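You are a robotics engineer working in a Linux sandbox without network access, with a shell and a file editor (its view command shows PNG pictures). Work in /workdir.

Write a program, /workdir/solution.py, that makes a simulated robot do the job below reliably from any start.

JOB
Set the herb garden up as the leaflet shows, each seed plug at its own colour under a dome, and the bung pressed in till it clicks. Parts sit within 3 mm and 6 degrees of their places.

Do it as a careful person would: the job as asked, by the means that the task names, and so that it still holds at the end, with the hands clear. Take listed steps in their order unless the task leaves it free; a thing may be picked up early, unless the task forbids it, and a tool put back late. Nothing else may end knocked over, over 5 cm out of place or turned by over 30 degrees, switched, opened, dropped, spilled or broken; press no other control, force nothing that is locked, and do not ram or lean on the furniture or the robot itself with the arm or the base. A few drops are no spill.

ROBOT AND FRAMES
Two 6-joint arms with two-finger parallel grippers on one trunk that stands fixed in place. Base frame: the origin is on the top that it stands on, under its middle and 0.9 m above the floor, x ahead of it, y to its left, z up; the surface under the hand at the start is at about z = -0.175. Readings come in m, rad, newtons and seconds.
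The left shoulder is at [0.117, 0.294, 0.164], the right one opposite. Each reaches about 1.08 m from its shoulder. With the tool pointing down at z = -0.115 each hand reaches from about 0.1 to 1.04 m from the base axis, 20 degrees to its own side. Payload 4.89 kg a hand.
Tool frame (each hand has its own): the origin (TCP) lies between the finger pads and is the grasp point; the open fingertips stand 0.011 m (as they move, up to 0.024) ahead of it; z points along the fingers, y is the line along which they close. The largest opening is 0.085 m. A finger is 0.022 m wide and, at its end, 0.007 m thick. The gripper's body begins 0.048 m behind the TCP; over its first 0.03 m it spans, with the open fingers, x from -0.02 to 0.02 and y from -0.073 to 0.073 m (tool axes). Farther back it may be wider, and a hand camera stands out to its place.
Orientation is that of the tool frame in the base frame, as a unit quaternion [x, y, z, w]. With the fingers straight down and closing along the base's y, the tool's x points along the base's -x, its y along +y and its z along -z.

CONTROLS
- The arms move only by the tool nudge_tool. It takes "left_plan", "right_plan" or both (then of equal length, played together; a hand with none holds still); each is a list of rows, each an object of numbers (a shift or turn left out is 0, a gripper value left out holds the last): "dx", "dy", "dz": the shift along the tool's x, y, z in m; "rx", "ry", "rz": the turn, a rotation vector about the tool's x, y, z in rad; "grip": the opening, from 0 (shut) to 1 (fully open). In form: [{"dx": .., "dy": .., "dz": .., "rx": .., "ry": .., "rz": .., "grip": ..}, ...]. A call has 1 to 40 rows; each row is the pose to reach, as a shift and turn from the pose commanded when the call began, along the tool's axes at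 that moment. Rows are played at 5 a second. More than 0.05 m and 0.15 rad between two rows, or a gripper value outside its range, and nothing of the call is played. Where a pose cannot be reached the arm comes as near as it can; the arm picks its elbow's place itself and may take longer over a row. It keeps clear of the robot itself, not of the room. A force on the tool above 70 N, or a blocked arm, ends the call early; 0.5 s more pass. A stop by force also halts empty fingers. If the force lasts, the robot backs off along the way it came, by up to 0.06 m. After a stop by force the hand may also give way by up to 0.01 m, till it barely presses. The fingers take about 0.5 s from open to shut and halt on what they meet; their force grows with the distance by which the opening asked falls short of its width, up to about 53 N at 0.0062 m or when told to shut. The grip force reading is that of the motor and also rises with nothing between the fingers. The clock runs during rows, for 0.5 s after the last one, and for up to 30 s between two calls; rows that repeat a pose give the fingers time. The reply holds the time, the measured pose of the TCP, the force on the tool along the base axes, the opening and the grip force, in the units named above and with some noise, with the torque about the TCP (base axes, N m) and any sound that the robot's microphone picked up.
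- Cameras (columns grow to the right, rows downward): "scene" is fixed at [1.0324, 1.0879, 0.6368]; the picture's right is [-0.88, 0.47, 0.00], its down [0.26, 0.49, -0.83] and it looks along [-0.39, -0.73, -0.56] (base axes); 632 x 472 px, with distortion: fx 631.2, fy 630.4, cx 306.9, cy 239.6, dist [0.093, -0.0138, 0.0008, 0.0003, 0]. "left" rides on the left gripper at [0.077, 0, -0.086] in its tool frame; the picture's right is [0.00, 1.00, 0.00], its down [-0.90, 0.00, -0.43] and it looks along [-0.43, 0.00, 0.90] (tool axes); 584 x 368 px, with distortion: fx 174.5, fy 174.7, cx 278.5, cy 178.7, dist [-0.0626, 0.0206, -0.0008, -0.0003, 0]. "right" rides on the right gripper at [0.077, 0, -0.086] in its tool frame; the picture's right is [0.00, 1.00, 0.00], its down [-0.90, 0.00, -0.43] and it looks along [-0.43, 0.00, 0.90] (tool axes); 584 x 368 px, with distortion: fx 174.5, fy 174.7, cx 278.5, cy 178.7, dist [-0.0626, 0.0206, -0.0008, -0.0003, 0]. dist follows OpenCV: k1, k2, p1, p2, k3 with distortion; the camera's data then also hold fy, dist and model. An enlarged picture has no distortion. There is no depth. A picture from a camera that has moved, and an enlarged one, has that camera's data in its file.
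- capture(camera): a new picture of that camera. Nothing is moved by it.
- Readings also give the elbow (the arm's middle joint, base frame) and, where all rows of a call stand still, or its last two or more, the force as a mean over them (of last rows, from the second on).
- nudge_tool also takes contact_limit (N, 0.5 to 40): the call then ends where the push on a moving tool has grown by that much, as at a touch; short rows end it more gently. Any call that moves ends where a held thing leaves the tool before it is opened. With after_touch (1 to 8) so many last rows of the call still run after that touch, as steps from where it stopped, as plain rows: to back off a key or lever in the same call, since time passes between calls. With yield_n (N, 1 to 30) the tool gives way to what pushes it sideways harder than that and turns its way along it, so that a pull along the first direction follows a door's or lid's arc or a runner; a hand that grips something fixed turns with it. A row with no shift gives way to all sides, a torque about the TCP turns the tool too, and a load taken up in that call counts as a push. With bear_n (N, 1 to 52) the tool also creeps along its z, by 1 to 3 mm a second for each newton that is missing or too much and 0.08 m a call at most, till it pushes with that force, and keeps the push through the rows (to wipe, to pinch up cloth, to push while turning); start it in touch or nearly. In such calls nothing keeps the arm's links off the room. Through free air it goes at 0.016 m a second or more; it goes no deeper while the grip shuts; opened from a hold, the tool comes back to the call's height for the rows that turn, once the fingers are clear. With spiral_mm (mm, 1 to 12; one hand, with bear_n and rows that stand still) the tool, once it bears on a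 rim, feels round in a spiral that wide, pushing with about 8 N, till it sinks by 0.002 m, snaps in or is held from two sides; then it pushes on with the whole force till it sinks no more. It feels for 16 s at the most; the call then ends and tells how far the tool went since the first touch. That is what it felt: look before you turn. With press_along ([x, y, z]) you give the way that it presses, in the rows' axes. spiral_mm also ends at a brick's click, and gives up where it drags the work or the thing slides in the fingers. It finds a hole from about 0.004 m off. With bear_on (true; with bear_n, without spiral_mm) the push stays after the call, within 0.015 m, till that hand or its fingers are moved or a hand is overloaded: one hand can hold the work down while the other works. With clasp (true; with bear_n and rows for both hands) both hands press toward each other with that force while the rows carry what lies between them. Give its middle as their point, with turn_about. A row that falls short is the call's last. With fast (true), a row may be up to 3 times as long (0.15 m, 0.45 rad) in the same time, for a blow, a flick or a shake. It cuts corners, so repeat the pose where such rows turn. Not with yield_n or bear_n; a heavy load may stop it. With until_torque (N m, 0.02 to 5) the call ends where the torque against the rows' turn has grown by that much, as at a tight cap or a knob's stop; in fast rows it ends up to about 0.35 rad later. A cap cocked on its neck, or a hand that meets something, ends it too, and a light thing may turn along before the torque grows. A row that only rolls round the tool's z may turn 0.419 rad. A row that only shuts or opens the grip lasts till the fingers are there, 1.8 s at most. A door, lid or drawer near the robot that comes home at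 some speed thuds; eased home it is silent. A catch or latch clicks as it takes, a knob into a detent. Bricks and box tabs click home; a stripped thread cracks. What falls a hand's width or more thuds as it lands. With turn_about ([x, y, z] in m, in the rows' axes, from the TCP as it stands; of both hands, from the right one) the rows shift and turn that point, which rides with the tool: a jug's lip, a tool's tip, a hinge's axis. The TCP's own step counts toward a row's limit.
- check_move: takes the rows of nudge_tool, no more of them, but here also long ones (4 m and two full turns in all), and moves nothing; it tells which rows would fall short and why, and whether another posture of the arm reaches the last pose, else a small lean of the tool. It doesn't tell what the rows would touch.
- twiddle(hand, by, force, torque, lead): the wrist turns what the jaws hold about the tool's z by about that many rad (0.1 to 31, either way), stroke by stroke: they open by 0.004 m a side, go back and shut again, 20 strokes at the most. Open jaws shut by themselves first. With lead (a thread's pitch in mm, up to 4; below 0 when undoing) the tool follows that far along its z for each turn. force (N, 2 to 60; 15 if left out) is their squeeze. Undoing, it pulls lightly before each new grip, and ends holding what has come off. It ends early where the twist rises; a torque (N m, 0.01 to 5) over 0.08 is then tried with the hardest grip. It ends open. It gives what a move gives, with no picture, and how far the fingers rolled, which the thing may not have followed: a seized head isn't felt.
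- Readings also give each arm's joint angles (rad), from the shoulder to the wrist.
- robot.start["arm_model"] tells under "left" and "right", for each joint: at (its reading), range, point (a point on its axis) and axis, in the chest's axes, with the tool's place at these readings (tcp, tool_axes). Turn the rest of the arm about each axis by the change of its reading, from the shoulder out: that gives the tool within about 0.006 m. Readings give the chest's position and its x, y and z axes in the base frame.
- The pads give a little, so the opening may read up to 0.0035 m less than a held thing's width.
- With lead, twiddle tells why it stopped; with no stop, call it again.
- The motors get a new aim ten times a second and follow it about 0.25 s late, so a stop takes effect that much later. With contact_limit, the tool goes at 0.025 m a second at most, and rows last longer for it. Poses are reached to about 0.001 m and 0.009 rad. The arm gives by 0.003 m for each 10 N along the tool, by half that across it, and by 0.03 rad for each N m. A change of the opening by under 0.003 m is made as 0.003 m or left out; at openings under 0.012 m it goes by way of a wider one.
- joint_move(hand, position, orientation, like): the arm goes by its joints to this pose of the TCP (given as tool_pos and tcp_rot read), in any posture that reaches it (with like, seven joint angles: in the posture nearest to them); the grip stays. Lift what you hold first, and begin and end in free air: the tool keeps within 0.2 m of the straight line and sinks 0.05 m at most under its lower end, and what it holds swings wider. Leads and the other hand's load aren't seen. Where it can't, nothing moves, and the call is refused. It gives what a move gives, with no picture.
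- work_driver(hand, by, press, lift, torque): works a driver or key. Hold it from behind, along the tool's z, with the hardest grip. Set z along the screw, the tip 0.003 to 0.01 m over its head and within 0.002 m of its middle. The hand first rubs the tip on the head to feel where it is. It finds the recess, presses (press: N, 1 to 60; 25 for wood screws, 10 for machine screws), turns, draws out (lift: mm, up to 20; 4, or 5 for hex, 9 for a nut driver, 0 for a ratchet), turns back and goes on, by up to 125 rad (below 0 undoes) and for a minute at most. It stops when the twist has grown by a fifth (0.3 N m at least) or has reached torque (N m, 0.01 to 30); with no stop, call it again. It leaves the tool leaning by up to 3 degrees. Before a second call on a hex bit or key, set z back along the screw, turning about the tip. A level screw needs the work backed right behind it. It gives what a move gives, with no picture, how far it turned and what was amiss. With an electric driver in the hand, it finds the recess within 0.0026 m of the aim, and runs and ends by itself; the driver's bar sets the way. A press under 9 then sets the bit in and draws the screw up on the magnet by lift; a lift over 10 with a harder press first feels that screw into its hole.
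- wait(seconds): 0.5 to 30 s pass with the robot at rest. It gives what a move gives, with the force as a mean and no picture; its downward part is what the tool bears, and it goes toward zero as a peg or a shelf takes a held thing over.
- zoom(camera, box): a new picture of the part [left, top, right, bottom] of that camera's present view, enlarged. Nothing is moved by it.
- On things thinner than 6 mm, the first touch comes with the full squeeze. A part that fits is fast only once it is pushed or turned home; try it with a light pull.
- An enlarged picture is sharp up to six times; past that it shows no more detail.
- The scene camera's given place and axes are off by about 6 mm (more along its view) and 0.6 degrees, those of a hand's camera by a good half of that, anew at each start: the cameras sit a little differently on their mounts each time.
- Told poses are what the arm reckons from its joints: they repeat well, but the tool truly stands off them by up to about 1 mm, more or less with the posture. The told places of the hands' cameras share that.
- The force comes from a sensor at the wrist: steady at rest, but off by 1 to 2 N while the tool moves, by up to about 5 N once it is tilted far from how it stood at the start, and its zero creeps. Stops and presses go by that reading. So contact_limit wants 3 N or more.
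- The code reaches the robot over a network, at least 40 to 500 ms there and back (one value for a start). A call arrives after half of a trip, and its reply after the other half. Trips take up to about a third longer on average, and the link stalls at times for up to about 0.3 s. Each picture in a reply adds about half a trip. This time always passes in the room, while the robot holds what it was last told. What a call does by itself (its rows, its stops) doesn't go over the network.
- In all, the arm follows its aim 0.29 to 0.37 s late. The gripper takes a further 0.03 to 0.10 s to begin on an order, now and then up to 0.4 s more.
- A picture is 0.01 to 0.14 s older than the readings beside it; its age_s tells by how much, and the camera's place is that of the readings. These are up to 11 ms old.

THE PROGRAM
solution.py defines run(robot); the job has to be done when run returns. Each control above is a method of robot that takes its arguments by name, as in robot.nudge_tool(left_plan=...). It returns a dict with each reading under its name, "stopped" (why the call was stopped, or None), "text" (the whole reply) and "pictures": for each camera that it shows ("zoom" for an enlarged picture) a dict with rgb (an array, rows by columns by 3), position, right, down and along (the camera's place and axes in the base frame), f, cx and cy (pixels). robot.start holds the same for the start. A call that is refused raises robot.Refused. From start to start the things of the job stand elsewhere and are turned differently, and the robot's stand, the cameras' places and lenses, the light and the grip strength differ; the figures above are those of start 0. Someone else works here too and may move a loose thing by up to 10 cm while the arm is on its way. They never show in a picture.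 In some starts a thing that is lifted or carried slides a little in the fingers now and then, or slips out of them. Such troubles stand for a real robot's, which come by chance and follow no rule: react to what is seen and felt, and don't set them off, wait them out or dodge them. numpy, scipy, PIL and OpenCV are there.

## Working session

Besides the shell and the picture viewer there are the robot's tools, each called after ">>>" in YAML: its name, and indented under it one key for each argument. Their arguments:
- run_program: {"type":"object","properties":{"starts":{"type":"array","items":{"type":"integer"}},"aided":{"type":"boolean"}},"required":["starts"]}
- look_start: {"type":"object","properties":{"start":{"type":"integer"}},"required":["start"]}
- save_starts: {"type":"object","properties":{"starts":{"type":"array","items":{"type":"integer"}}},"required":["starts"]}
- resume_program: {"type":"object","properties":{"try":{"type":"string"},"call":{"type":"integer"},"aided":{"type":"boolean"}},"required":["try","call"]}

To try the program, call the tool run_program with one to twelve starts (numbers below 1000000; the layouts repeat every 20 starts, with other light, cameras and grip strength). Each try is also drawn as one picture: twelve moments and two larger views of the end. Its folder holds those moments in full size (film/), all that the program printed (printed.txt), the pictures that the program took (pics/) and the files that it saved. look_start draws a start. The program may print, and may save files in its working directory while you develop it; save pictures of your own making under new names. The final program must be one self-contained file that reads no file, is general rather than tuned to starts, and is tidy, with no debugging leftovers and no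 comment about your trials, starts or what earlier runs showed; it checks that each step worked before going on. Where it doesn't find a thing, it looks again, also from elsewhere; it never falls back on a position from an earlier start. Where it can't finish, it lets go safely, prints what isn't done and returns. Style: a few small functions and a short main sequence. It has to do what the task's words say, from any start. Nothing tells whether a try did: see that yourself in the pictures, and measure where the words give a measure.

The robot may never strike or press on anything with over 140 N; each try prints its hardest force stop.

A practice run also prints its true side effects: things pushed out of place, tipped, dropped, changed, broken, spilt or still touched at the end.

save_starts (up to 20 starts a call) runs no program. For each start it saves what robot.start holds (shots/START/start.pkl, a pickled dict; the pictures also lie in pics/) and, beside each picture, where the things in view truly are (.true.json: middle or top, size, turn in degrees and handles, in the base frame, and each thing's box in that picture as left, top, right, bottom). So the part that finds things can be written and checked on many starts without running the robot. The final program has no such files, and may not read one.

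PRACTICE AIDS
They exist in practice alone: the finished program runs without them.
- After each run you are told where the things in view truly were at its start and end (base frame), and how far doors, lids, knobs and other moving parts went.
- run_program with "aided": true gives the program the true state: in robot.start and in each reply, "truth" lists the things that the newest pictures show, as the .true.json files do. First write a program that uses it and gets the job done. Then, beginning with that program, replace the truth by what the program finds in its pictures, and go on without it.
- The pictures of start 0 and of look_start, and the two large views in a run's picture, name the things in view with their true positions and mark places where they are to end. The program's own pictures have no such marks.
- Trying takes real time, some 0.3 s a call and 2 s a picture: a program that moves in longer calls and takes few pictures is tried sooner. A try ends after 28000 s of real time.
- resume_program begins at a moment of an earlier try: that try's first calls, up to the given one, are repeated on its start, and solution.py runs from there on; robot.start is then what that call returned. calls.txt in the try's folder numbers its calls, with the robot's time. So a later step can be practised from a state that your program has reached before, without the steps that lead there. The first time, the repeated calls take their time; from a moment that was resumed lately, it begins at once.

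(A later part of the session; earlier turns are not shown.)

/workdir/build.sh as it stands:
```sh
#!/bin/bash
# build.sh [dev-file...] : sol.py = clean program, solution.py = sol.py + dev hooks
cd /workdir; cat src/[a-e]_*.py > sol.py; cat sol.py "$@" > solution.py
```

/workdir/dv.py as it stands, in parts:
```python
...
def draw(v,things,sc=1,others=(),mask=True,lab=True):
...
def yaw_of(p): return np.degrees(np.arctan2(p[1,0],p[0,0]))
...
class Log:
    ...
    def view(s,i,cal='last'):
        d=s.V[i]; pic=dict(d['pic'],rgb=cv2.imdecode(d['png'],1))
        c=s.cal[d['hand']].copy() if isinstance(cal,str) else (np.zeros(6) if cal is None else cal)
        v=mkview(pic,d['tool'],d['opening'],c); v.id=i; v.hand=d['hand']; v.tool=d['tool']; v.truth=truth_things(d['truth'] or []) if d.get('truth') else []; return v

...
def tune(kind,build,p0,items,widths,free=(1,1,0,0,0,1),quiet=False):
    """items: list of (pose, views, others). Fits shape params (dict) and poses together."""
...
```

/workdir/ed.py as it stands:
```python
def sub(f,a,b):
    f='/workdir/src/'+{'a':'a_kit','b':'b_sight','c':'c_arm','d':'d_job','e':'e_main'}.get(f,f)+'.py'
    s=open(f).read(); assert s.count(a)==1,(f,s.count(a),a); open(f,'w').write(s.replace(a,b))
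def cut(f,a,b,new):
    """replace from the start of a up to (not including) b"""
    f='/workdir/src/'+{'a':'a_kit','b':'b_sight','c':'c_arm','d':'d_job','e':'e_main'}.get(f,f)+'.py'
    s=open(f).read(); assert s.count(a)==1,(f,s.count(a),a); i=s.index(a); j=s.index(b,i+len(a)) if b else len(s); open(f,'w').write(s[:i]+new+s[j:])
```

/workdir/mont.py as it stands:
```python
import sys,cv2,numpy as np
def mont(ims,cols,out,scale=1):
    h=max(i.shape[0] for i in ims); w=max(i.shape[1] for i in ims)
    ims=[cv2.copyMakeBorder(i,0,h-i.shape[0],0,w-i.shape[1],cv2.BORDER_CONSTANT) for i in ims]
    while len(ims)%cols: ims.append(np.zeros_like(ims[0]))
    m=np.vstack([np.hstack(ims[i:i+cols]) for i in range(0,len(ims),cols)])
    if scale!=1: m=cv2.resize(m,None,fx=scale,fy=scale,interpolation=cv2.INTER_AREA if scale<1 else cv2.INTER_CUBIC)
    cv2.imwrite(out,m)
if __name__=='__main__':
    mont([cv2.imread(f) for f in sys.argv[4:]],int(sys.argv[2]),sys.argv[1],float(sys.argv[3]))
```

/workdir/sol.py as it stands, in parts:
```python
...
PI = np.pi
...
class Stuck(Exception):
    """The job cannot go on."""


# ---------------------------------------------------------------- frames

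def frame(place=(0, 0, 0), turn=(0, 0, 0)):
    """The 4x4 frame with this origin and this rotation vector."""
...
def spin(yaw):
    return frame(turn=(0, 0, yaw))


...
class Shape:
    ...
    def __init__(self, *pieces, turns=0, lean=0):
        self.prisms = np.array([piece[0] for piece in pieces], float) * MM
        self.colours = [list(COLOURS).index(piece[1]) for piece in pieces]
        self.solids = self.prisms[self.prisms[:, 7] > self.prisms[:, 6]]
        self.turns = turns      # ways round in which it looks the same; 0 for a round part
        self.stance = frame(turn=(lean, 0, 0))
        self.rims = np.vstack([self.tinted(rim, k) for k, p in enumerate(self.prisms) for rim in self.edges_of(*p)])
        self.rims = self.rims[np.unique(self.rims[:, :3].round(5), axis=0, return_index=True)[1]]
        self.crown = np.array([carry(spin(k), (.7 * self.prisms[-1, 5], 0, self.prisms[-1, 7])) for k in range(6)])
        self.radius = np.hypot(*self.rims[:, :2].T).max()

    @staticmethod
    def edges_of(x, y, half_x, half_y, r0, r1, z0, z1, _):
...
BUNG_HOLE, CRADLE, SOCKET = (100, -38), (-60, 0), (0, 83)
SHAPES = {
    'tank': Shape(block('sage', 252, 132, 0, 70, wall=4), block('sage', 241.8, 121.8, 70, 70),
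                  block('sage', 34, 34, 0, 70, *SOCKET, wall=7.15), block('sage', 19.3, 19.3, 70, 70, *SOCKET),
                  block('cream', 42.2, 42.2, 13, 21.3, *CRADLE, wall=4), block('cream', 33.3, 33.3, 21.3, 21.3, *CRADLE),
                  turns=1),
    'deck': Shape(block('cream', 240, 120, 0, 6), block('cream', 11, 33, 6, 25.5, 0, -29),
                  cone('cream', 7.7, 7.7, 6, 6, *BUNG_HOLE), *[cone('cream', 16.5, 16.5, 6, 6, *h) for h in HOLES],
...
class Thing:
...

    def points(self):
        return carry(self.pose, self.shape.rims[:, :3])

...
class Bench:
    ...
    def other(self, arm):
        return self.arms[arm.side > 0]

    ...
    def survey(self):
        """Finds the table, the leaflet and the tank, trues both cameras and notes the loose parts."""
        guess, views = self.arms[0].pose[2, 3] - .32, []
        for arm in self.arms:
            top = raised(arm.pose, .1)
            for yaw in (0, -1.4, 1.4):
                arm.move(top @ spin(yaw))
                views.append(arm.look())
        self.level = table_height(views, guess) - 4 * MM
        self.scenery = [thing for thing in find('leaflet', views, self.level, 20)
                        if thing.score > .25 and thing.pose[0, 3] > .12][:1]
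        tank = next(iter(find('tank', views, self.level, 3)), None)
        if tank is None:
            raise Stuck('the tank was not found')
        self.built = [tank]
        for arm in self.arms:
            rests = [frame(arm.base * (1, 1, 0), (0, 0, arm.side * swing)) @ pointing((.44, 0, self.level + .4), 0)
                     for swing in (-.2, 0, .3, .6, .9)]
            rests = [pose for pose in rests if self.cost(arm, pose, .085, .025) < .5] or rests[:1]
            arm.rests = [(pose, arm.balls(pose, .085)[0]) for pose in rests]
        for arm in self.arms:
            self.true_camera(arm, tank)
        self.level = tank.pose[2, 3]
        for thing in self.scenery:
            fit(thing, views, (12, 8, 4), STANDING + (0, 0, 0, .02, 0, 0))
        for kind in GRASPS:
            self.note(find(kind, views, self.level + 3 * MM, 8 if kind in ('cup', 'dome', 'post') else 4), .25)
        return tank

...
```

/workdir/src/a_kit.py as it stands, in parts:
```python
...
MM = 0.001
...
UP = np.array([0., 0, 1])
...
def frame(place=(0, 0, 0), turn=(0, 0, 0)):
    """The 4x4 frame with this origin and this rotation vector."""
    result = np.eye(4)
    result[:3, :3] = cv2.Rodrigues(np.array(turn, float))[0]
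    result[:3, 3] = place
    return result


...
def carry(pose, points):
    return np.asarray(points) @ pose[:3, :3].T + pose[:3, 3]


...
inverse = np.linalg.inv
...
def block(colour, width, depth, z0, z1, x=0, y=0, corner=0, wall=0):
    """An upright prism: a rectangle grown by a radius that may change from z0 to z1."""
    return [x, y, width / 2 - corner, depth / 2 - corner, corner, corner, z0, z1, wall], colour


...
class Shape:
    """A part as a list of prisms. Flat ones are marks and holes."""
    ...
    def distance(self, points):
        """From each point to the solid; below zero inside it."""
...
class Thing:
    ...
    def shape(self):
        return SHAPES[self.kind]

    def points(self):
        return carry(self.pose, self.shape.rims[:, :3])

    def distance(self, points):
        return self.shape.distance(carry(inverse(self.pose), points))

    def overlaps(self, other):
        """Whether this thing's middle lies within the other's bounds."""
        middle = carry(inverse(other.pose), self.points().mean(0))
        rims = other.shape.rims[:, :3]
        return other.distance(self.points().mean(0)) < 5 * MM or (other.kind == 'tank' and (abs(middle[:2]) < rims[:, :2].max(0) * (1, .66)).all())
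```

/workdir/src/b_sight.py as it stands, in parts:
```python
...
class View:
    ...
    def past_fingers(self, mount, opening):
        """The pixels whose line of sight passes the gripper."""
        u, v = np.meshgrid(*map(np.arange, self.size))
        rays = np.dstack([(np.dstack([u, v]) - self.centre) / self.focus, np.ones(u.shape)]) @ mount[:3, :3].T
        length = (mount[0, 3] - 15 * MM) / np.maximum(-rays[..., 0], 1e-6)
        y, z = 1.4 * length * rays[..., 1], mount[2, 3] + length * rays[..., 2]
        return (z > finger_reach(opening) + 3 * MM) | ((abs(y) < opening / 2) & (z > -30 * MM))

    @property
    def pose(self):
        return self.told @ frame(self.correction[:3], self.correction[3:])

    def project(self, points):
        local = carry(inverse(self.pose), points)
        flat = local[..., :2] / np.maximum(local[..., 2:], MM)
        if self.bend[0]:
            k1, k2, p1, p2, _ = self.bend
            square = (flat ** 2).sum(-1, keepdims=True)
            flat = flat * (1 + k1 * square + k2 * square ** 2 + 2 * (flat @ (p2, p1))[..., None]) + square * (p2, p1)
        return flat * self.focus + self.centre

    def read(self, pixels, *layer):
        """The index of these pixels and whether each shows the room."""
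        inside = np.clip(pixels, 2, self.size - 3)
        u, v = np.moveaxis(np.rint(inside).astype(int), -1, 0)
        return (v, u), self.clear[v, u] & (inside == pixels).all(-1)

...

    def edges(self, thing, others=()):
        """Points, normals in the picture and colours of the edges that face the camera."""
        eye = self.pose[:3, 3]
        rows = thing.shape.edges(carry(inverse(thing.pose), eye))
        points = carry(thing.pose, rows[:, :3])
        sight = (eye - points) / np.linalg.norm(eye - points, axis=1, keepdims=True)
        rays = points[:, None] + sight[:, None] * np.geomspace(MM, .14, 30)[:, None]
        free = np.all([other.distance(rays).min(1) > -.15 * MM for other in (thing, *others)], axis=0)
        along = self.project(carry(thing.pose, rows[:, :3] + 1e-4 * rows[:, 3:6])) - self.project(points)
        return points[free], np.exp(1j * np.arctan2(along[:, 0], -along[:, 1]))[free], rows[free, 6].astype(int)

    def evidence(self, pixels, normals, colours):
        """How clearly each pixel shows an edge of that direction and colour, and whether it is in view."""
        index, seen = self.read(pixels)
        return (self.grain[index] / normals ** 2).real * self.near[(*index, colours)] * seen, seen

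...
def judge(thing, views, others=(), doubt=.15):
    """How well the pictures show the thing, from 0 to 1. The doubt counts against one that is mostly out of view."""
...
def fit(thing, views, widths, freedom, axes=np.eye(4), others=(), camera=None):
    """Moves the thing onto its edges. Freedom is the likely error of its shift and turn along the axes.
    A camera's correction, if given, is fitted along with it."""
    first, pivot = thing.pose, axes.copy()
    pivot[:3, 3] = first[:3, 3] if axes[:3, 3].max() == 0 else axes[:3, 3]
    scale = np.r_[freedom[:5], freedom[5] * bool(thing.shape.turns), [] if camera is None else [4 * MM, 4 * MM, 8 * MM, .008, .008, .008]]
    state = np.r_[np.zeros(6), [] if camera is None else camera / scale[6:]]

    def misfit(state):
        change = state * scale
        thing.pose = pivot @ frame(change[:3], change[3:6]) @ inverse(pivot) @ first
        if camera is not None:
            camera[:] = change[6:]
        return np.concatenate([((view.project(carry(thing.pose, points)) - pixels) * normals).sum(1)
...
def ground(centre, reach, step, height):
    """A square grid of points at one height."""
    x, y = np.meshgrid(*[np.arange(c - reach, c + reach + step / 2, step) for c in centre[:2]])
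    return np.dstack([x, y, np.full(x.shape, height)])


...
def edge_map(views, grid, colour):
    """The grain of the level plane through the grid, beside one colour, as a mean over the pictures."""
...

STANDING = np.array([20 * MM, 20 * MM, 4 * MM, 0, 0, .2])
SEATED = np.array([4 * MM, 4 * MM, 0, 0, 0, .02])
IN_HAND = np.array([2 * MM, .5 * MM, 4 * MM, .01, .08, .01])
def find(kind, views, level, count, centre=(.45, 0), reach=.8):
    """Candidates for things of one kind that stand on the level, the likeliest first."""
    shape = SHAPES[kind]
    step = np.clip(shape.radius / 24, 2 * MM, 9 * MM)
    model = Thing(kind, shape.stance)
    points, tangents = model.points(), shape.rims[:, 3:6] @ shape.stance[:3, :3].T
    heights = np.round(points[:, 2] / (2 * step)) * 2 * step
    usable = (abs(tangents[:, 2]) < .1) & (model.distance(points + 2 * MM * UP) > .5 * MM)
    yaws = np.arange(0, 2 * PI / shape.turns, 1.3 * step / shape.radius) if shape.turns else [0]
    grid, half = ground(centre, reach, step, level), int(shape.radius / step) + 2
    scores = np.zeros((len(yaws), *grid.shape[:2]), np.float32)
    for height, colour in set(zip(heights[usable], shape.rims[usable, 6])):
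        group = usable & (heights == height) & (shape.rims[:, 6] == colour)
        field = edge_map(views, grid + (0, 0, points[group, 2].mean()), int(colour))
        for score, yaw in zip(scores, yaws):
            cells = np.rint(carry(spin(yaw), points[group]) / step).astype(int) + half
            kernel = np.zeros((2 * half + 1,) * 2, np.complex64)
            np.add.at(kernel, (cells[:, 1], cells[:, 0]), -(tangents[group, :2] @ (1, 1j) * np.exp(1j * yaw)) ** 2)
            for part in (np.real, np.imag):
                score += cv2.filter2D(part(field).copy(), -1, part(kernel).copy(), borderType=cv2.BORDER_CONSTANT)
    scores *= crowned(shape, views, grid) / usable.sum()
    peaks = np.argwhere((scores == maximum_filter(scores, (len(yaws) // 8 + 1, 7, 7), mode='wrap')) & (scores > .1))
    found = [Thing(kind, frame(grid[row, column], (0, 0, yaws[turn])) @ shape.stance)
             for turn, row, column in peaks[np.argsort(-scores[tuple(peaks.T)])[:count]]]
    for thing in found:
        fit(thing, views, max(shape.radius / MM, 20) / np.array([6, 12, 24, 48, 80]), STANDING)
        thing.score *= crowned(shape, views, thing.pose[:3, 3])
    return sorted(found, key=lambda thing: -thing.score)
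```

```bash
cd /workdir; python3 - <<'E'
from dv import *
L=Log('009_start4')
for n,name,t in L.L['notes'][44:48]: print(n,name,t[:330].replace('\n',' | '),'\n')
for d in L.V[15:]:
    for t in d['truth']:
        if 'pump' in t['name']: print(t)
    break
print(open(L.dir+'/calls.txt').read().split('\n')[44:49])
v=L.view(15); a=v.rgb[...,::-1]
L=Log('009_start1'); ims=[a]
for i in (19,20,27):
    v=L.view(i); ts=[Thing(f['kind'],f['pose'],f['score']) for f in L.fits if f['views']==[i] and f['who'] in('track','measure')]
    ims.append(draw(v,ts[1:],1,others=ts))
mont(ims,2,'v/a.png',1.5)
E
```

```text
45 nudge_tool t: 157.6 | left_tool_pos: [0.4917, 0.3325, 0.2252] | left_tcp_rot: [0.095, 0.995, -0.001, -0.003] | left_wrist_force: [0.5, -0.6, -0.2] | left_mean force: [0.42, -0.26, -0.31] | left_wrist_torque: [0.11, 0.06, -0.01] | left_opening: 0.0851 | left_grip_force: 0.0 | left_joint angles: [-0.11, -0.124, 0.0, 2.0, 1.871, 1.571, -0.3] | left_elbow: [0.0 

46 nudge_tool t: 163.0 | left_tool_pos: [0.4917, 0.3325, 0.2252] | left_tcp_rot: [0.095, 0.995, -0.001, -0.003] | left_wrist_force: [0.3, -0.1, 0.0] | left_wrist_torque: [0.05, 0.02, 0.0] | left_opening: 0.0851 | left_grip_force: 0.0 | left_joint angles: [-0.108, -0.124, 0.0, 2.0, 1.871, 1.571, -0.3] | left_elbow: [0.008, 0.407, 0.5859] | right_tool_pos: [0.64 

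47 nudge_tool t: 164.9 | left_tool_pos: [0.4917, 0.3324, 0.2252] | left_tcp_rot: [0.095, 0.995, -0.001, -0.003] | left_wrist_force: [0.6, 0.0, -0.4] | left_wrist_torque: [0.02, 0.08, -0.01] | left_opening: 0.0851 | left_grip_force: 0.1 | left_joint angles: [-0.108, -0.124, 0.0, 2.0, 1.871, 1.571, -0.3] | left_elbow: [0.008, 0.407, 0.5859] | right_tool_pos: [0. 

48 nudge_tool t: 168.6 | left_tool_pos: [0.4917, 0.3325, 0.2252] | left_tcp_rot: [0.095, 0.995, -0.001, -0.003] | left_wrist_force: [0.2, -0.4, 0.0] | left_mean force: [0.49, -0.24, -0.3] | left_wrist_torque: [0.07, 0.01, -0.01] | left_opening: 0.0851 | left_grip_force: 0.1 | left_joint angles: [-0.11, -0.126, 0.0, 2.002, 1.871, 1.571, -0.3] | left_elbow: [0.0 

{'name': 'little water pump', 'centre': [0.648, 0.075, -0.131], 'size': [0.032, 0.032, 0.043], 'yaw': -151.0, 'tilt': 0, 'foot_top_z': [-0.153, -0.11]}
['45 157.6 s nudge_tool', '46 163.0 s nudge_tool', '47 164.9 s nudge_tool', '48 168.6 s nudge_tool', '49 168.9 s zoom']
```

View /workdir/v/a.png

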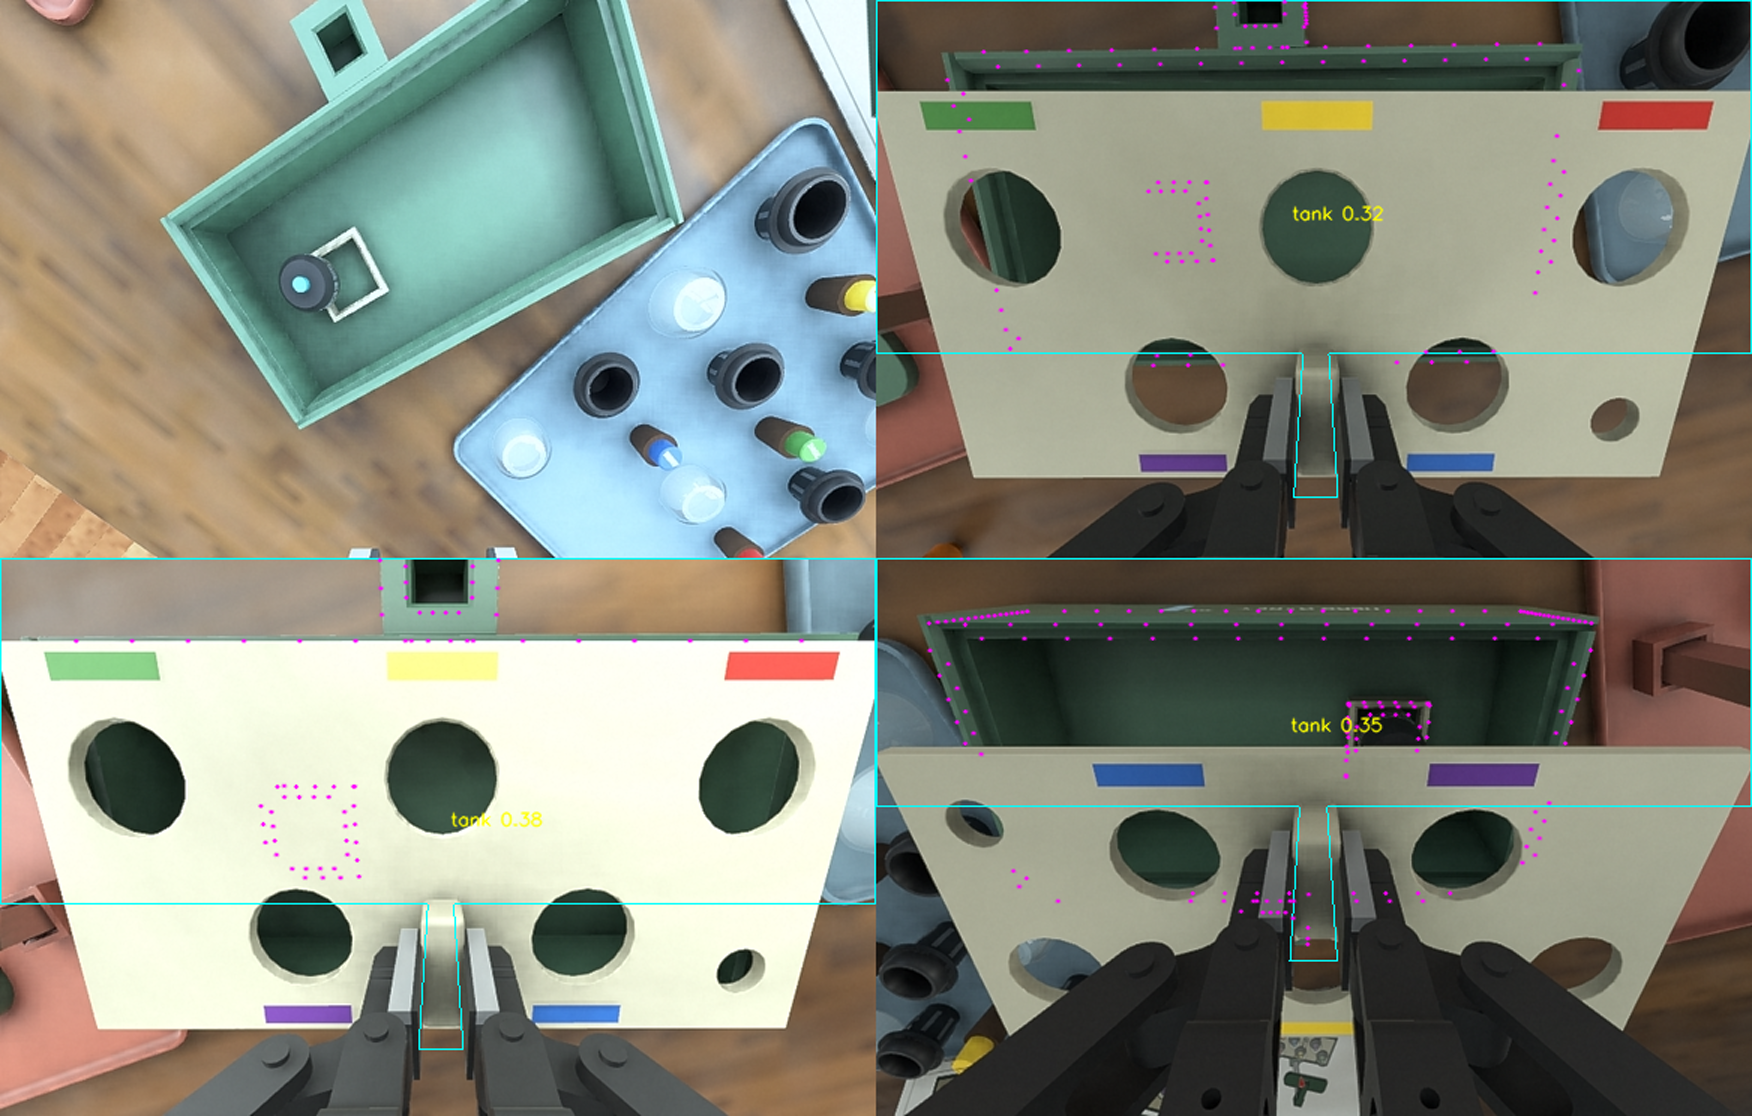

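```bash
cd /workdir; python3 - <<'E'
from dv import *
L=Log('009_start4')
for k in (46,79):
    n,name,t=L.L['notes'][k]; print(n,[l for l in t.split('\n') if not l.startswith(('left_','right_','chest'))])
E
python3 - <<'E'
from ed import *
cut('b',"        rays = points[:, None] + sight[:, None] * np.geomspace","        along = self.project(carry(thing.pose, rows","""        free = ~np.any([other.hides(points, sight, .03 * (other is not thing)) for other in (thing, *others)], axis=0)
""")
cut('a',"    def overlaps(self, other):",None,'''    def hides(self, points, sight, spread):
        """Which of the rising lines of sight from these points pass through the thing or close by it."""
        heights = self.points()[:, 2]
        enter, leave = (np.clip((z - points[:, 2:]) / np.maximum(sight[:, 2:], .05), MM, .3)
                        for z in (heights.min(), heights.max()))
        steps = enter + (leave - enter) * np.linspace(0, 1, 24) ** 2
        return (self.distance(points[:, None] + sight[:, None] * steps[..., None]) < spread * steps - .15 * MM).any(1)

    def overlaps(self, other):
        """Whether this thing's axis runs into the other."""
        axis = carry(self.pose, np.linspace(.1, .9, 7)[:, None] * UP * self.shape.rims[:, 2].max())
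        return other.distance(axis).min() < 2 * MM


''')
E
./build.sh; cat > t5.py <<'E'
from dv import *
import time
for run,idx in (('009_start1',(15,16,17,19,20,21,23,25,27,28,30)),('009_start2',(15,16,17,19,20,21,23))):
  L=Log(run)
  for i in idx:
    v=L.view(i); f=[f for f in L.fits if f['views']==[i] and f['who']=='track']; T=[t for t in v.truth if t.kind=='tank'][0]
    oth=[Thing(g['kind'],g['pose']) for g in L.fits if g['views']==[i] and g['who'] in('measure','sits_right')][:1]
    out=[]
    for d in ((0,0),(2,-2),(-3,1),(25,0),(0,25)):
        t=fit(Thing('tank',T.pose@frame((d[0]*MM,d[1]*MM,0))),[v],(4,2,1,.6),SEATED,others=oth); e=inverse(T.pose)@t.pose
        out.append('%5.1f %5.1f %4.1f s%.2f'%(*(e[:2,3]*1000),yaw_of(e),judge(t,[v],oth,.03)))
    print(run,i,[o.kind for o in oth],' | '.join(out))
E
python3 t5.py
```

```text
47 ['t: 164.9', "right joints allow a turn about the tool's z of: [2.793, -3.142]", 'stopped in row 6 (right hand): the held thing left the tool; the commanded pose is now the measured one']
80 ['t: 271.7', 'right hand out of reach, approached as far as the arm can: row 2 (row 2: the arm would meet the other arm; short by 0.011 m and 0.0 rad)', "right joints allow a turn about the tool's z of: [2.618, -3.316]"]
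009_start1 15 ['pump']   1.0  -1.1 -0.1 s0.66 |   1.0  -1.0 -0.2 s0.67 |  -4.2  -1.0 -0.1 s0.49 |  24.1  -1.1 -0.0 s0.17 |   1.0  24.2 -0.1 s0.13
009_start1 16 ['pump']   2.1   1.9  0.1 s0.30 |   2.2  -3.1  0.7 s0.58 |   0.9  -1.0 -0.3 s0.33 |  24.9  -0.5  0.2 s0.16 |   2.2  25.9 -0.2 s0.10
009_start1 17 ['pump']   0.9  -1.0 -0.3 s0.47 |   0.9  -1.1 -0.3 s0.47 |  -1.7  -0.9 -0.1 s0.40 |  26.5  -1.1  0.0 s0.16 |   0.9  24.9  0.0 s0.15
009_start1 19 ['deck']   0.4  -3.0  0.0 s0.79 |   0.6  -0.6  0.1 s0.75 |  -0.8   2.0 -0.0 s0.39 |  25.9  -0.6  0.0 s0.47 |   0.5  25.0 -0.0 s0.21
009_start1 20 ['deck']   0.0   0.0 -0.5 s0.64 |   1.0  -2.0  0.2 s0.86 |  -0.9   1.0 -0.2 s0.34 |  27.1  -0.3 -0.3 s0.47 |  -0.4  25.0  0.0 s0.00
009_start1 21 ['deck']   0.3  -0.4 -0.4 s0.88 |   0.2  -0.7 -0.2 s0.88 |  -2.2  -0.1 -0.2 s0.71 |  24.5  -0.7 -0.3 s0.46 |   0.5  25.1 -0.5 s0.48
009_start1 23 ['deck']   0.2   2.7 -0.5 s0.45 |   1.1  -0.2 -0.4 s0.35 |  -3.4   2.7 -0.4 s0.43 |  26.9   2.5 -0.5 s0.29 |  -0.0  22.6 -0.1 s-0.03
009_start1 25 ['deck']   0.3   2.7 -0.4 s0.49 |   1.9  -0.1 -0.4 s0.36 |  -2.3   2.7 -0.4 s0.45 |  24.9   1.4  0.6 s0.22 |  -0.1  23.2  0.1 s0.00
009_start1 27 ['deck']   0.1   2.9 -0.3 s0.50 |   0.3  -0.1 -0.5 s0.35 |  -2.3   2.9 -0.3 s0.49 |  26.8   2.4 -0.6 s0.34 |   0.0  21.9 -0.0 s0.02
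009_start1 28 ['deck']   2.2   0.2 -0.1 s0.24 |   2.3   0.2 -0.1 s0.23 |  -2.5   2.0  0.1 s0.25 |  23.5   1.9  0.3 s0.21 |   1.1  21.1 -0.1 s0.38
009_start1 30 ['deck']  -0.1   2.6 -0.2 s0.47 |   1.7  -0.1 -0.4 s0.34 |  -3.0   1.9  0.3 s0.40 |  25.4   2.5 -0.5 s0.31 |  -0.1  22.9 -0.2 s0.01
009_start2 15 ['pump']   1.0  -0.8  0.0 s0.74 |   0.5  -0.8  0.1 s0.68 |   1.1  -0.8  0.1 s0.75 |  21.8  -0.7  0.2 s0.26 |   0.3  23.7  0.1 s0.17
009_start2 16 ['pump']   0.9  -0.9  0.3 s0.53 |   1.8  -1.3 -0.2 s0.57 |  -0.6  -0.4  0.6 s0.44 |  25.0  -1.5  0.1 s0.20 |   1.9  25.3  0.1 s0.16
009_start2 17 ['pump']   0.9  -1.1 -0.0 s0.60 |   1.9  -0.9  0.3 s0.65 |   0.8  -0.3  0.7 s0.60 |  23.3  -1.1 -0.1 s0.22 |   0.6  23.3 -0.1 s0.19
009_start2 19 ['deck']  -0.8   0.6  0.0 s0.62 |   2.3  -1.2 -0.2 s0.66 |  -0.9   0.4 -0.1 s0.60 |  24.8   0.0  0.1 s0.14 |   2.2  25.2  0.0 s0.17
009_start2 20 []  -0.6  -0.5  0.2 s0.77 |   0.7  -1.2 -0.2 s0.78 |  -0.6  -0.5  0.2 s0.77 |  25.1  -1.1 -0.2 s0.32 |  -0.3  26.3 -0.5 s0.25
009_start2 21 ['deck']  -0.5   0.6  0.0 s0.48 |   2.6  -1.8  0.1 s0.59 |  -2.8  -0.3 -0.0 s0.39 |  24.3  -0.2  0.0 s0.13 |   0.5  25.2 -0.2 s0.23
009_start2 23 ['deck']  -0.4   0.1  0.1 s0.64 |   2.6  -1.7 -0.1 s0.61 |  -2.5   0.1  0.1 s0.58 |  24.9  -0.7  0.1 s0.15 |  -0.4  25.4 -0.0 s0.13
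```

```bash
cd /workdir; cat > t4.py <<'E'
from dv import *
L=Log('009_start1'); ims=[]
for i,box in ((27,(0,10,146,102)),(27,(438,10,584,102)),(19,(20,10,166,102)),(19,(220,0,366,92))):
    v=L.view(i); im=(np.sqrt(v.rgb[box[1]:box[3],box[0]:box[2],::-1]/255.)*255*1.4).clip(0,255).astype(np.uint8); ims.append(cv2.resize(im,None,fx=5,fy=5,interpolation=cv2.INTER_CUBIC))
mont(ims,2,'v/a.png',1)
E
python3 t4.py; sed -i 's/for d in .*/for d in ((1,-1),(0,0),(2,-2),(0,-2),(2,0)):/; s/(4,2,1,.6),SEATED/(1,.6,.4),SEATED/' t5.py; python3 t5.py
```

```text
009_start1 15 ['pump']   0.9  -1.0 -0.1 s0.66 |   0.9  -0.6  0.0 s0.67 |   2.0  -2.7  0.1 s0.55 |  -0.7  -1.1 -0.1 s0.44 |   2.1  -0.6  0.1 s0.64
009_start1 16 ['pump']   0.9  -1.2 -0.4 s0.33 |   0.3  -0.7 -0.0 s0.27 |   2.1  -1.0  0.2 s0.37 |   0.2  -2.0  0.0 s0.15 |   2.1   0.8  0.3 s0.28
009_start1 17 ['pump']   0.9  -0.9 -0.1 s0.46 |   0.9  -0.5  0.1 s0.45 |   2.1  -2.2  0.0 s0.34 |  -0.2  -2.3 -0.0 s0.21 |   2.1  -0.6  0.0 s0.45
009_start1 19 ['deck']   0.5  -0.6 -0.0 s0.75 |   0.9   0.0  0.3 s0.63 |   2.2  -2.9 -0.0 s0.60 |  -0.4  -2.9 -0.1 s0.79 |   1.2   0.0 -0.3 s0.51
009_start1 20 ['deck']   0.6  -0.8 -0.2 s0.79 |   0.1  -0.0 -0.4 s0.64 |   2.0  -2.2 -0.2 s0.39 |  -0.9  -2.2 -0.2 s0.48 |   1.8  -0.0 -0.4 s0.49
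009_start1 21 ['deck']   0.3  -0.7 -0.2 s0.88 |   0.2  -0.0 -0.2 s0.79 |   2.0  -2.5 -0.1 s0.58 |   0.2  -2.2 -0.0 s0.72 |   2.4  -0.1 -0.1 s0.68
009_start1 23 ['deck']  -0.1  -1.3  0.1 s0.30 |   0.2  -0.1 -0.5 s0.34 |   2.6  -2.5 -0.5 s0.23 |  -0.2  -1.8  0.3 s0.27 |   2.6  -0.1 -0.3 s0.34
009_start1 25 ['deck']   0.3  -0.2 -0.4 s0.36 |   0.3  -0.1 -0.5 s0.37 |   2.2  -2.5 -0.5 s0.25 |   0.3  -2.4 -0.5 s0.28 |   2.0  -0.1 -0.4 s0.35
009_start1 27 ['deck']   0.3  -0.2 -0.4 s0.34 |   0.3  -0.1 -0.5 s0.35 |   1.9  -2.2 -0.2 s0.23 |   0.2  -2.3 -0.4 s0.23 |   2.2  -0.1 -0.4 s0.35
009_start1 28 ['deck']   1.8  -0.9  0.4 s0.23 |   1.4  -0.2 -0.0 s0.18 |   1.6  -1.9 -0.2 s0.19 |   0.0  -2.3 -0.4 s0.19 |   2.3   0.2 -0.1 s0.23
009_start1 30 ['deck']   1.6  -0.3 -0.3 s0.32 |   0.0  -0.1 -0.5 s0.35 |   2.6  -2.4 -0.4 s0.22 |  -0.2  -1.9 -0.0 s0.24 |   2.6  -0.1 -0.4 s0.33
009_start2 15 ['pump']   1.0  -0.8 -0.0 s0.74 |   0.4  -0.3  0.5 s0.60 |   1.9  -1.7  0.0 s0.63 |   0.3  -1.9  0.1 s0.58 |   2.0  -0.2  0.5 s0.70
009_start2 16 ['pump']   0.9  -0.9  0.3 s0.53 |  -0.2  -0.0 -0.1 s0.28 |   1.9  -1.6  0.2 s0.50 |  -0.7  -1.8 -0.0 s0.35 |   1.9  -0.3  0.1 s0.42
009_start2 17 ['pump']   0.9  -1.0  0.0 s0.63 |   0.5  -0.3 -0.5 s0.49 |   2.0  -2.3 -0.0 s0.52 |   0.5  -2.5  0.0 s0.53 |   1.8  -0.1 -0.2 s0.55
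009_start2 19 ['deck']   1.0  -1.0  0.0 s0.66 |  -0.2   0.5  0.0 s0.63 |   2.4  -3.2  0.1 s0.66 |   0.1  -1.8 -0.1 s0.60 |   2.4   0.5 -0.1 s0.55
009_start2 20 []   1.0  -1.0 -0.0 s0.78 |  -0.5  -0.5  0.1 s0.76 |   1.9  -1.7  0.1 s0.65 |  -0.4  -1.6  0.1 s0.76 |   1.4  -0.4  0.1 s0.72
009_start2 21 ['deck']   1.6  -0.1  0.1 s0.53 |  -0.5   0.6  0.0 s0.49 |   2.5  -1.7  0.1 s0.60 |  -0.3  -1.6  0.1 s0.51 |   2.6   0.5  0.1 s0.47
009_start2 23 ['deck']   1.3  -0.8  0.0 s0.60 |  -0.4   0.7  0.2 s0.54 |   2.5  -1.8 -0.2 s0.61 |  -0.6  -1.3 -0.1 s0.54 |   2.5  -0.1 -0.0 s0.65
```

View /workdir/v/a.png

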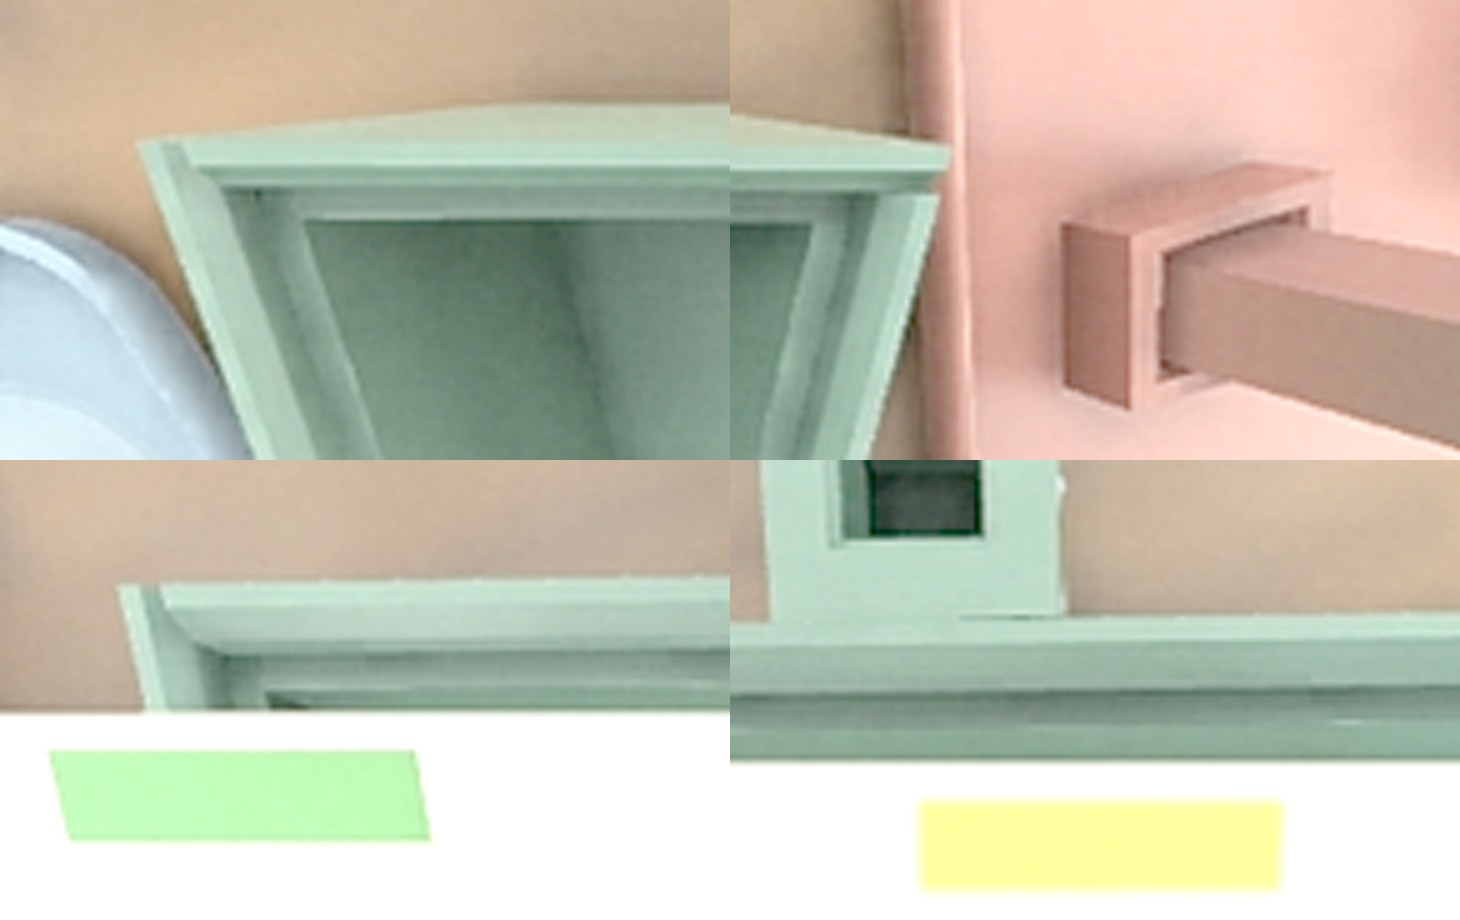

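```bash
cd /workdir; cat > t4.py <<'E'
from dv import *
its=[]
for run,idx in (('009_start1',(10,11,12,13,15,17)),('009_start2',(10,11,12,13,15,17)),('009_start4',(10,11,12,13,15))):
    L=Log(run); T=[f for f in L.fits if f['who']=='true_camera'][-1]; its.append((T['pose'],[L.view(i) for i in idx]))
def build(p): return Shape(block('sage',252,132,0,70,wall=2),block('sage',252-2*p.w,132-2*p.w,p.wz,p.wz),block('sage',252-2*p.l,132-2*p.l,p.lz,p.lz),
    block('sage',p.s,p.s,0,p.sz,0,p.sy,wall=7.15),block('sage',p.m,p.m,p.mz,p.mz,0,p.sy),block('cream',p.co,p.co,p.f,p.cz,p.cx,0,wall=2),block('cream',p.ci,p.ci,p.iz,p.iz,p.cx,0),turns=1)
R=tune('tank',build,dict(w=5,wz=67,l=9.5,lz=62,s=34,sz=70,sy=83,m=19.3,mz=70,co=42.2,ci=33.3,iz=20,f=12,cz=21.3,cx=-60),its,(1.2,1,.8,.6,.6),free=(1,1,1,0,0,1))
for r,i in zip(R,its): print(((r.pose-i[0])[:3,3]*1000).round(2),r.score)
exec(open('t5.py').read().replace('(1,.6,.4)','(3,1.5,1,.6)').replace('((1,-1),(0,0),(2,-2),(0,-2),(2,0))','((1,-1),(-1,1),(3,-3),(-1,-3),(3,1))'))
E
python3 t4.py
```

```text
tank {'w': 5.19, 'wz': 66.91, 'l': 9.03, 'lz': 61.87, 's': 33.68, 'sz': 69.87, 'sy': 83.11, 'm': 19.21, 'mz': 70.76, 'co': 42.09, 'ci': 33.4, 'iz': 20.6, 'f': 12.96, 'cz': 22.1, 'cx': -59.91} med res 0.05
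[ 0.04  0.12 -0.06] 0.6617293096836641
[0.01 0.27 0.14] 0.6382302992785089
[-0.05 -0.07  0.12] 0.5722800470056402
009_start1 15 ['pump']   0.9  -1.0 -0.1 s0.74 |   0.9  -0.9 -0.1 s0.75 |   0.9  -1.1 -0.3 s0.73 |   0.9  -2.2 -0.0 s0.67 |   0.9  -0.9 -0.1 s0.74
009_start1 16 ['pump']   0.9  -1.0 -0.2 s0.47 |   0.9   1.8 -0.1 s0.36 |   1.0  -3.6  0.1 s0.56 |   1.0  -3.6  0.1 s0.56 |   0.9   1.8 -0.1 s0.36
009_start1 17 ['pump']   0.8  -0.6 -0.0 s0.62 |   0.8  -0.6 -0.0 s0.62 |   0.9  -3.1 -0.0 s0.62 |   0.9  -2.3 -0.0 s0.59 |   0.9  -0.6  0.0 s0.62
009_start1 19 ['deck']   0.6  -0.5  0.0 s0.82 |   0.3  -0.4  0.1 s0.82 |   0.6  -3.1  0.0 s0.78 |  -0.2  -3.1  0.0 s0.78 |   0.6  -0.4  0.1 s0.82
009_start1 20 ['deck']   0.7  -1.1  0.0 s0.79 |  -0.7  -0.3 -0.1 s0.51 |   2.4  -2.8  0.1 s0.31 |   0.4  -2.9 -0.2 s0.70 |   2.0  -0.3 -0.2 s0.58
009_start1 21 ['deck']   0.2  -0.4 -0.4 s0.92 |   0.2  -0.4 -0.5 s0.92 |   2.8  -3.0 -0.4 s0.60 |   0.2  -3.0 -0.4 s0.80 |   0.2  -0.4 -0.5 s0.92
009_start1 23 ['deck']   0.2  -0.1 -0.5 s0.42 |   0.2  -0.1 -0.5 s0.42 |  -0.1  -2.9 -0.1 s0.34 |  -0.0  -2.7 -0.2 s0.34 |   2.7  -0.1 -0.4 s0.37
009_start1 25 ['deck']   0.3  -0.1 -0.5 s0.45 |   0.3  -0.1 -0.5 s0.45 |   0.3  -0.1 -0.5 s0.45 |  -0.0  -3.2 -0.0 s0.38 |   1.5   1.5  0.4 s0.42
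009_start1 27 ['deck']   0.2  -0.0 -0.5 s0.45 |  -0.2   1.6  0.3 s0.47 |  -0.2  -2.0  0.4 s0.38 |  -0.1  -2.5  0.1 s0.34 |  -0.1   1.7  0.4 s0.48
009_start1 28 ['deck']   0.3   0.3 -0.4 s0.26 |   0.0   0.3 -0.4 s0.24 |   3.3  -2.3  0.4 s0.23 |  -0.5  -2.9  0.1 s0.28 |   0.2   0.2 -0.4 s0.26
009_start1 30 ['deck']  -0.0  -0.0 -0.5 s0.45 |  -0.5   1.7  0.4 s0.46 |  -0.3  -1.0  0.0 s0.40 |  -0.3  -1.1  0.1 s0.39 |  -0.4   1.6  0.3 s0.46
009_start2 15 ['pump']   0.4  -0.7  0.1 s0.72 |   0.4  -0.7  0.2 s0.71 |   0.5  -2.9 -0.4 s0.66 |   0.5  -3.3 -0.1 s0.62 |   0.4  -0.7  0.1 s0.72
009_start2 16 ['pump']   0.7  -1.2  0.2 s0.65 |   0.7  -1.2  0.2 s0.65 |   3.5  -1.8 -0.3 s0.53 |   0.8  -1.1  0.2 s0.64 |   0.8  -1.2  0.2 s0.65
009_start2 17 ['pump']   0.7  -1.1 -0.1 s0.71 |   0.6  -1.0  0.0 s0.71 |   0.7  -3.4 -0.0 s0.62 |   0.6  -1.0  0.1 s0.71 |   0.7  -1.1 -0.1 s0.71
009_start2 19 ['deck']   1.1  -0.3  0.2 s0.68 |  -0.4   0.9  0.2 s0.60 |   3.1  -3.0  0.2 s0.49 |  -0.4  -3.1  0.1 s0.42 |   2.3   0.7  0.1 s0.61
009_start2 20 []  -0.3  -0.9 -0.2 s0.75 |  -0.7  -0.9 -0.1 s0.73 |   1.0  -3.3  0.1 s0.64 |  -0.5  -3.3  0.1 s0.62 |   1.1  -1.0 -0.1 s0.74
009_start2 21 ['deck']   1.4  -0.0  0.0 s0.56 |  -0.3   0.8  0.1 s0.51 |   2.7  -3.1  0.4 s0.52 |  -0.2  -3.4  0.2 s0.37 |   2.9   0.4  0.0 s0.46
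009_start2 23 ['deck']   0.9  -0.3  0.2 s0.68 |  -0.1   0.4  0.2 s0.64 |   2.9  -3.4  0.5 s0.55 |  -0.1  -4.1  0.1 s0.51 |   2.8   0.3  0.1 s0.71
```

```bash
cd /workdir; python3 - <<'E'
from ed import *
cut('a',"    'tank': Shape(","    'deck': Shape(","""    'tank': Shape(block('sage', 252, 132, 0, 70, wall=2), block('sage', 241.6, 121.6, 67, 67),
                  block('sage', 234, 114, 62, 62), block('sage', 34, 34, 0, 70, *SOCKET, wall=7.15),
                  block('sage', 19.3, 19.3, 70, 70, *SOCKET), block('cream', 42, 42, 13, 22, *CRADLE, wall=2),
                  block('cream', 33.4, 33.4, 20.6, 20.6, *CRADLE), turns=1),
""")
sub('a','''    """The job cannot go on."""
''','''    """The job cannot go on."""


class Slipped(Exception):
    """A part has left the fingers; the arguments are the places where it may have fallen."""
''')
sub('a',"""        self.radius = np.hypot(*self.rims[:, :2].T).max()
""","""        self.radius = np.hypot(*self.rims[:, :2].T).max()
        self.middle = (self.rims[:, :3].min(0) + self.rims[:, :3].max(0)) / 2
""")
sub('a',"""    def points(self):""","""    @property
    def middle(self):
        return carry(self.pose, self.shape.middle)

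    @property
    def tilt(self):
        return np.arccos(np.clip(self.pose[2, 2], -1, 1))

    def points(self):""")
# sight
cut('b',"    def edges(self, thing, others=()):","    def evidence(",'''    def facing(self, thing, others=()):
        """Points, tangents and colours of the edges that face the camera."""
        eye = self.pose[:3, 3]
        rows = thing.shape.edges(carry(inverse(thing.pose), eye))
        points = carry(thing.pose, rows[:, :3])
        sight = (eye - points) / np.linalg.norm(eye - points, axis=1, keepdims=True)
        free = ~np.any([other.hides(points, sight, .03 * (other is not thing)) for other in (thing, *others)], axis=0)
        return points[free], rows[free, 3:6] @ thing.pose[:3, :3].T, rows[free, 6].astype(int)

    def edges(self, thing, others=()):
        """The same, with the normals in the picture in place of the tangents."""
        points, tangents, colours = self.facing(thing, others)
        along = self.project(points + 1e-4 * tangents) - self.project(points)
        return points, np.exp(1j * np.arctan2(along[:, 0], -along[:, 1])), colours

''')
sub('b',"freedom[5] * bool(thing.shape.turns), []","freedom[5] * bool(thing.shape.turns or abs(first[2, 2]) < .9), []")
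sub('b',"SEATED = np","FALLEN = np.array([20 * MM, 20 * MM, 20 * MM, .3, .3, .3])\nSEATED = np")
cut('b',"            cells = np.rint(carry(spin(yaw), points[group]) / step)","    scores *= crowned","""            score += correlate(field, carry(spin(yaw), points[group]) / step, carry(spin(yaw), tangents[group]))
""")
sub('b',"    grid, half = ground(centre, reach, step, level), int(shape.radius / step) + 2\n","    grid = ground(centre, reach, step, level)\n")
sub('b',"STANDING = np","""def correlate(field, offsets, tangents):
    \"\"\"For each cell of an edge map, the support for edges at these offsets from it.\"\"\"
    cells, along = np.rint(offsets[:, :2]).astype(int), tangents[:, :2] @ (1, 1j)
    half = abs(cells).max(initial=0)
    kernel = np.zeros((2 * half + 1,) * 2, np.complex64)
    np.add.at(kernel, (cells[:, 1] + half, cells[:, 0] + half), -np.exp(2j * np.angle(along)))
    return sum(cv2.filter2D(part(field).copy(), -1, part(kernel).copy(), borderType=cv2.BORDER_CONSTANT)
               for part in (np.real, np.imag))


STANDING = np""")
open('src/b_sight.py','a').write('''

def tumbles(kind, step):
    """The ways in which a part may lie after a fall."""
    shape = SHAPES[kind]
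    angle = 2.5 * step / np.linalg.norm(shape.rims[:, :3] - shape.middle, axis=1).max()
    for tilt in {'post': (PI / 2, 1.3, 1), 'deck': (0,), 'lamp': (0,)}.get(kind, np.linspace(0, PI, int(PI / angle) + 1)):
        count = int(2 * PI / angle * (1 if shape.turns else np.sin(tilt))) + 1
        for yaw in np.arange(count) * 2 * PI / count:
            yield spin(yaw) @ frame(turn=(0, tilt, 0)) @ frame(-shape.middle)


def find_fallen(kind, view, centre, reach, count):
    """Rough candidates for a part that lies in any way with its middle at about the centre's height."""
    step, eye = (3 if SHAPES[kind].turns else 1.7) * MM, view.pose[:3, 3]
    grid = ground(centre, reach, step, centre[2])
    fields = {colour: edge_map([view], grid, colour) for colour in set(SHAPES[kind].colours)}

    def flat(points):
        return (eye + (points - eye) * (centre[2] - eye[2]) / (points[:, 2:] - eye[2]) - centre) / step

    turns, scores = list(tumbles(kind, step)), []
    for turn in turns:
        points, tangents, colours = view.facing(Thing(kind, frame(centre) @ turn))
        offsets, tangents = flat(points), flat(points + 1e-4 * tangents) - flat(points)
        scores.append(np.mean([correlate(fields[c], offsets[colours == c], tangents[colours == c]) / (sum(colours == c) + 10)
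                               for c in fields], axis=0))
    best, found = np.max(scores, axis=0), []
    peaks = np.argwhere((best == maximum_filter(best, 5)) & (best > .1))
    for row, column in peaks[np.argsort(-best[tuple(peaks.T)])[:count]]:
        rays = [(point - eye) / np.linalg.norm(point - eye) for point in (centre, grid[row, column])]
        turn = turns[np.argmax([score[row, column] for score in scores])]
        swing = np.cross(*rays) * (not SHAPES[kind].turns)
        found.append(Thing(kind, frame(grid[row, column], swing) @ turn, best[row, column]))
    return found
''')
E
./build.sh; python3 -c "
from sol import *
for k in ('pump','cup','dome','bung','green','post','deck','lamp'): print(k,len(list(tumbles(k,(3 if SHAPES[k].turns else 1.7)*MM))))
"
cat > t6.py <<'E'
from dv import *
import time
L=Log('009_start4'); v=L.view(15); t0=time.time()
c=np.array([.646,.1,-.157]); F=find_fallen('pump',v,c,.14,10); print(time.time()-t0)
for t in F:
    s=t.score; fit(t,[v],(8,5,3,1.5,1),FALLEN); print(round(s,2),(t.middle*1000).round(),round(np.degrees(t.tilt)),round(t.score,2))
print(time.time()-t0)
E
python3 t6.py
```

```text
pump 490
cup 490
dome 536
bung 138
green 540
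post 186
deck 113
lamp 81
2.4103457927703857
0.48 [ 650.   75. -140.] 5 0.72
0.4 [ 575.  198. -173.] 98 0.49
0.39 [ 645.  120. -171.] 90 0.53
0.38 [ 565.  201. -179.] 98 0.48
0.38 [ 563.  202. -176.] 98 0.42
0.36 [ 701.  157. -157.] 98 0.42
0.36 [ 616.  184. -166.] 98 0.44
0.36 [ 714.  154. -159.] 98 0.39
0.36 [ 608.  186. -165.] 98 0.46
0.36 [ 704.  157. -159.] 98 0.44
2.5620272159576416
```

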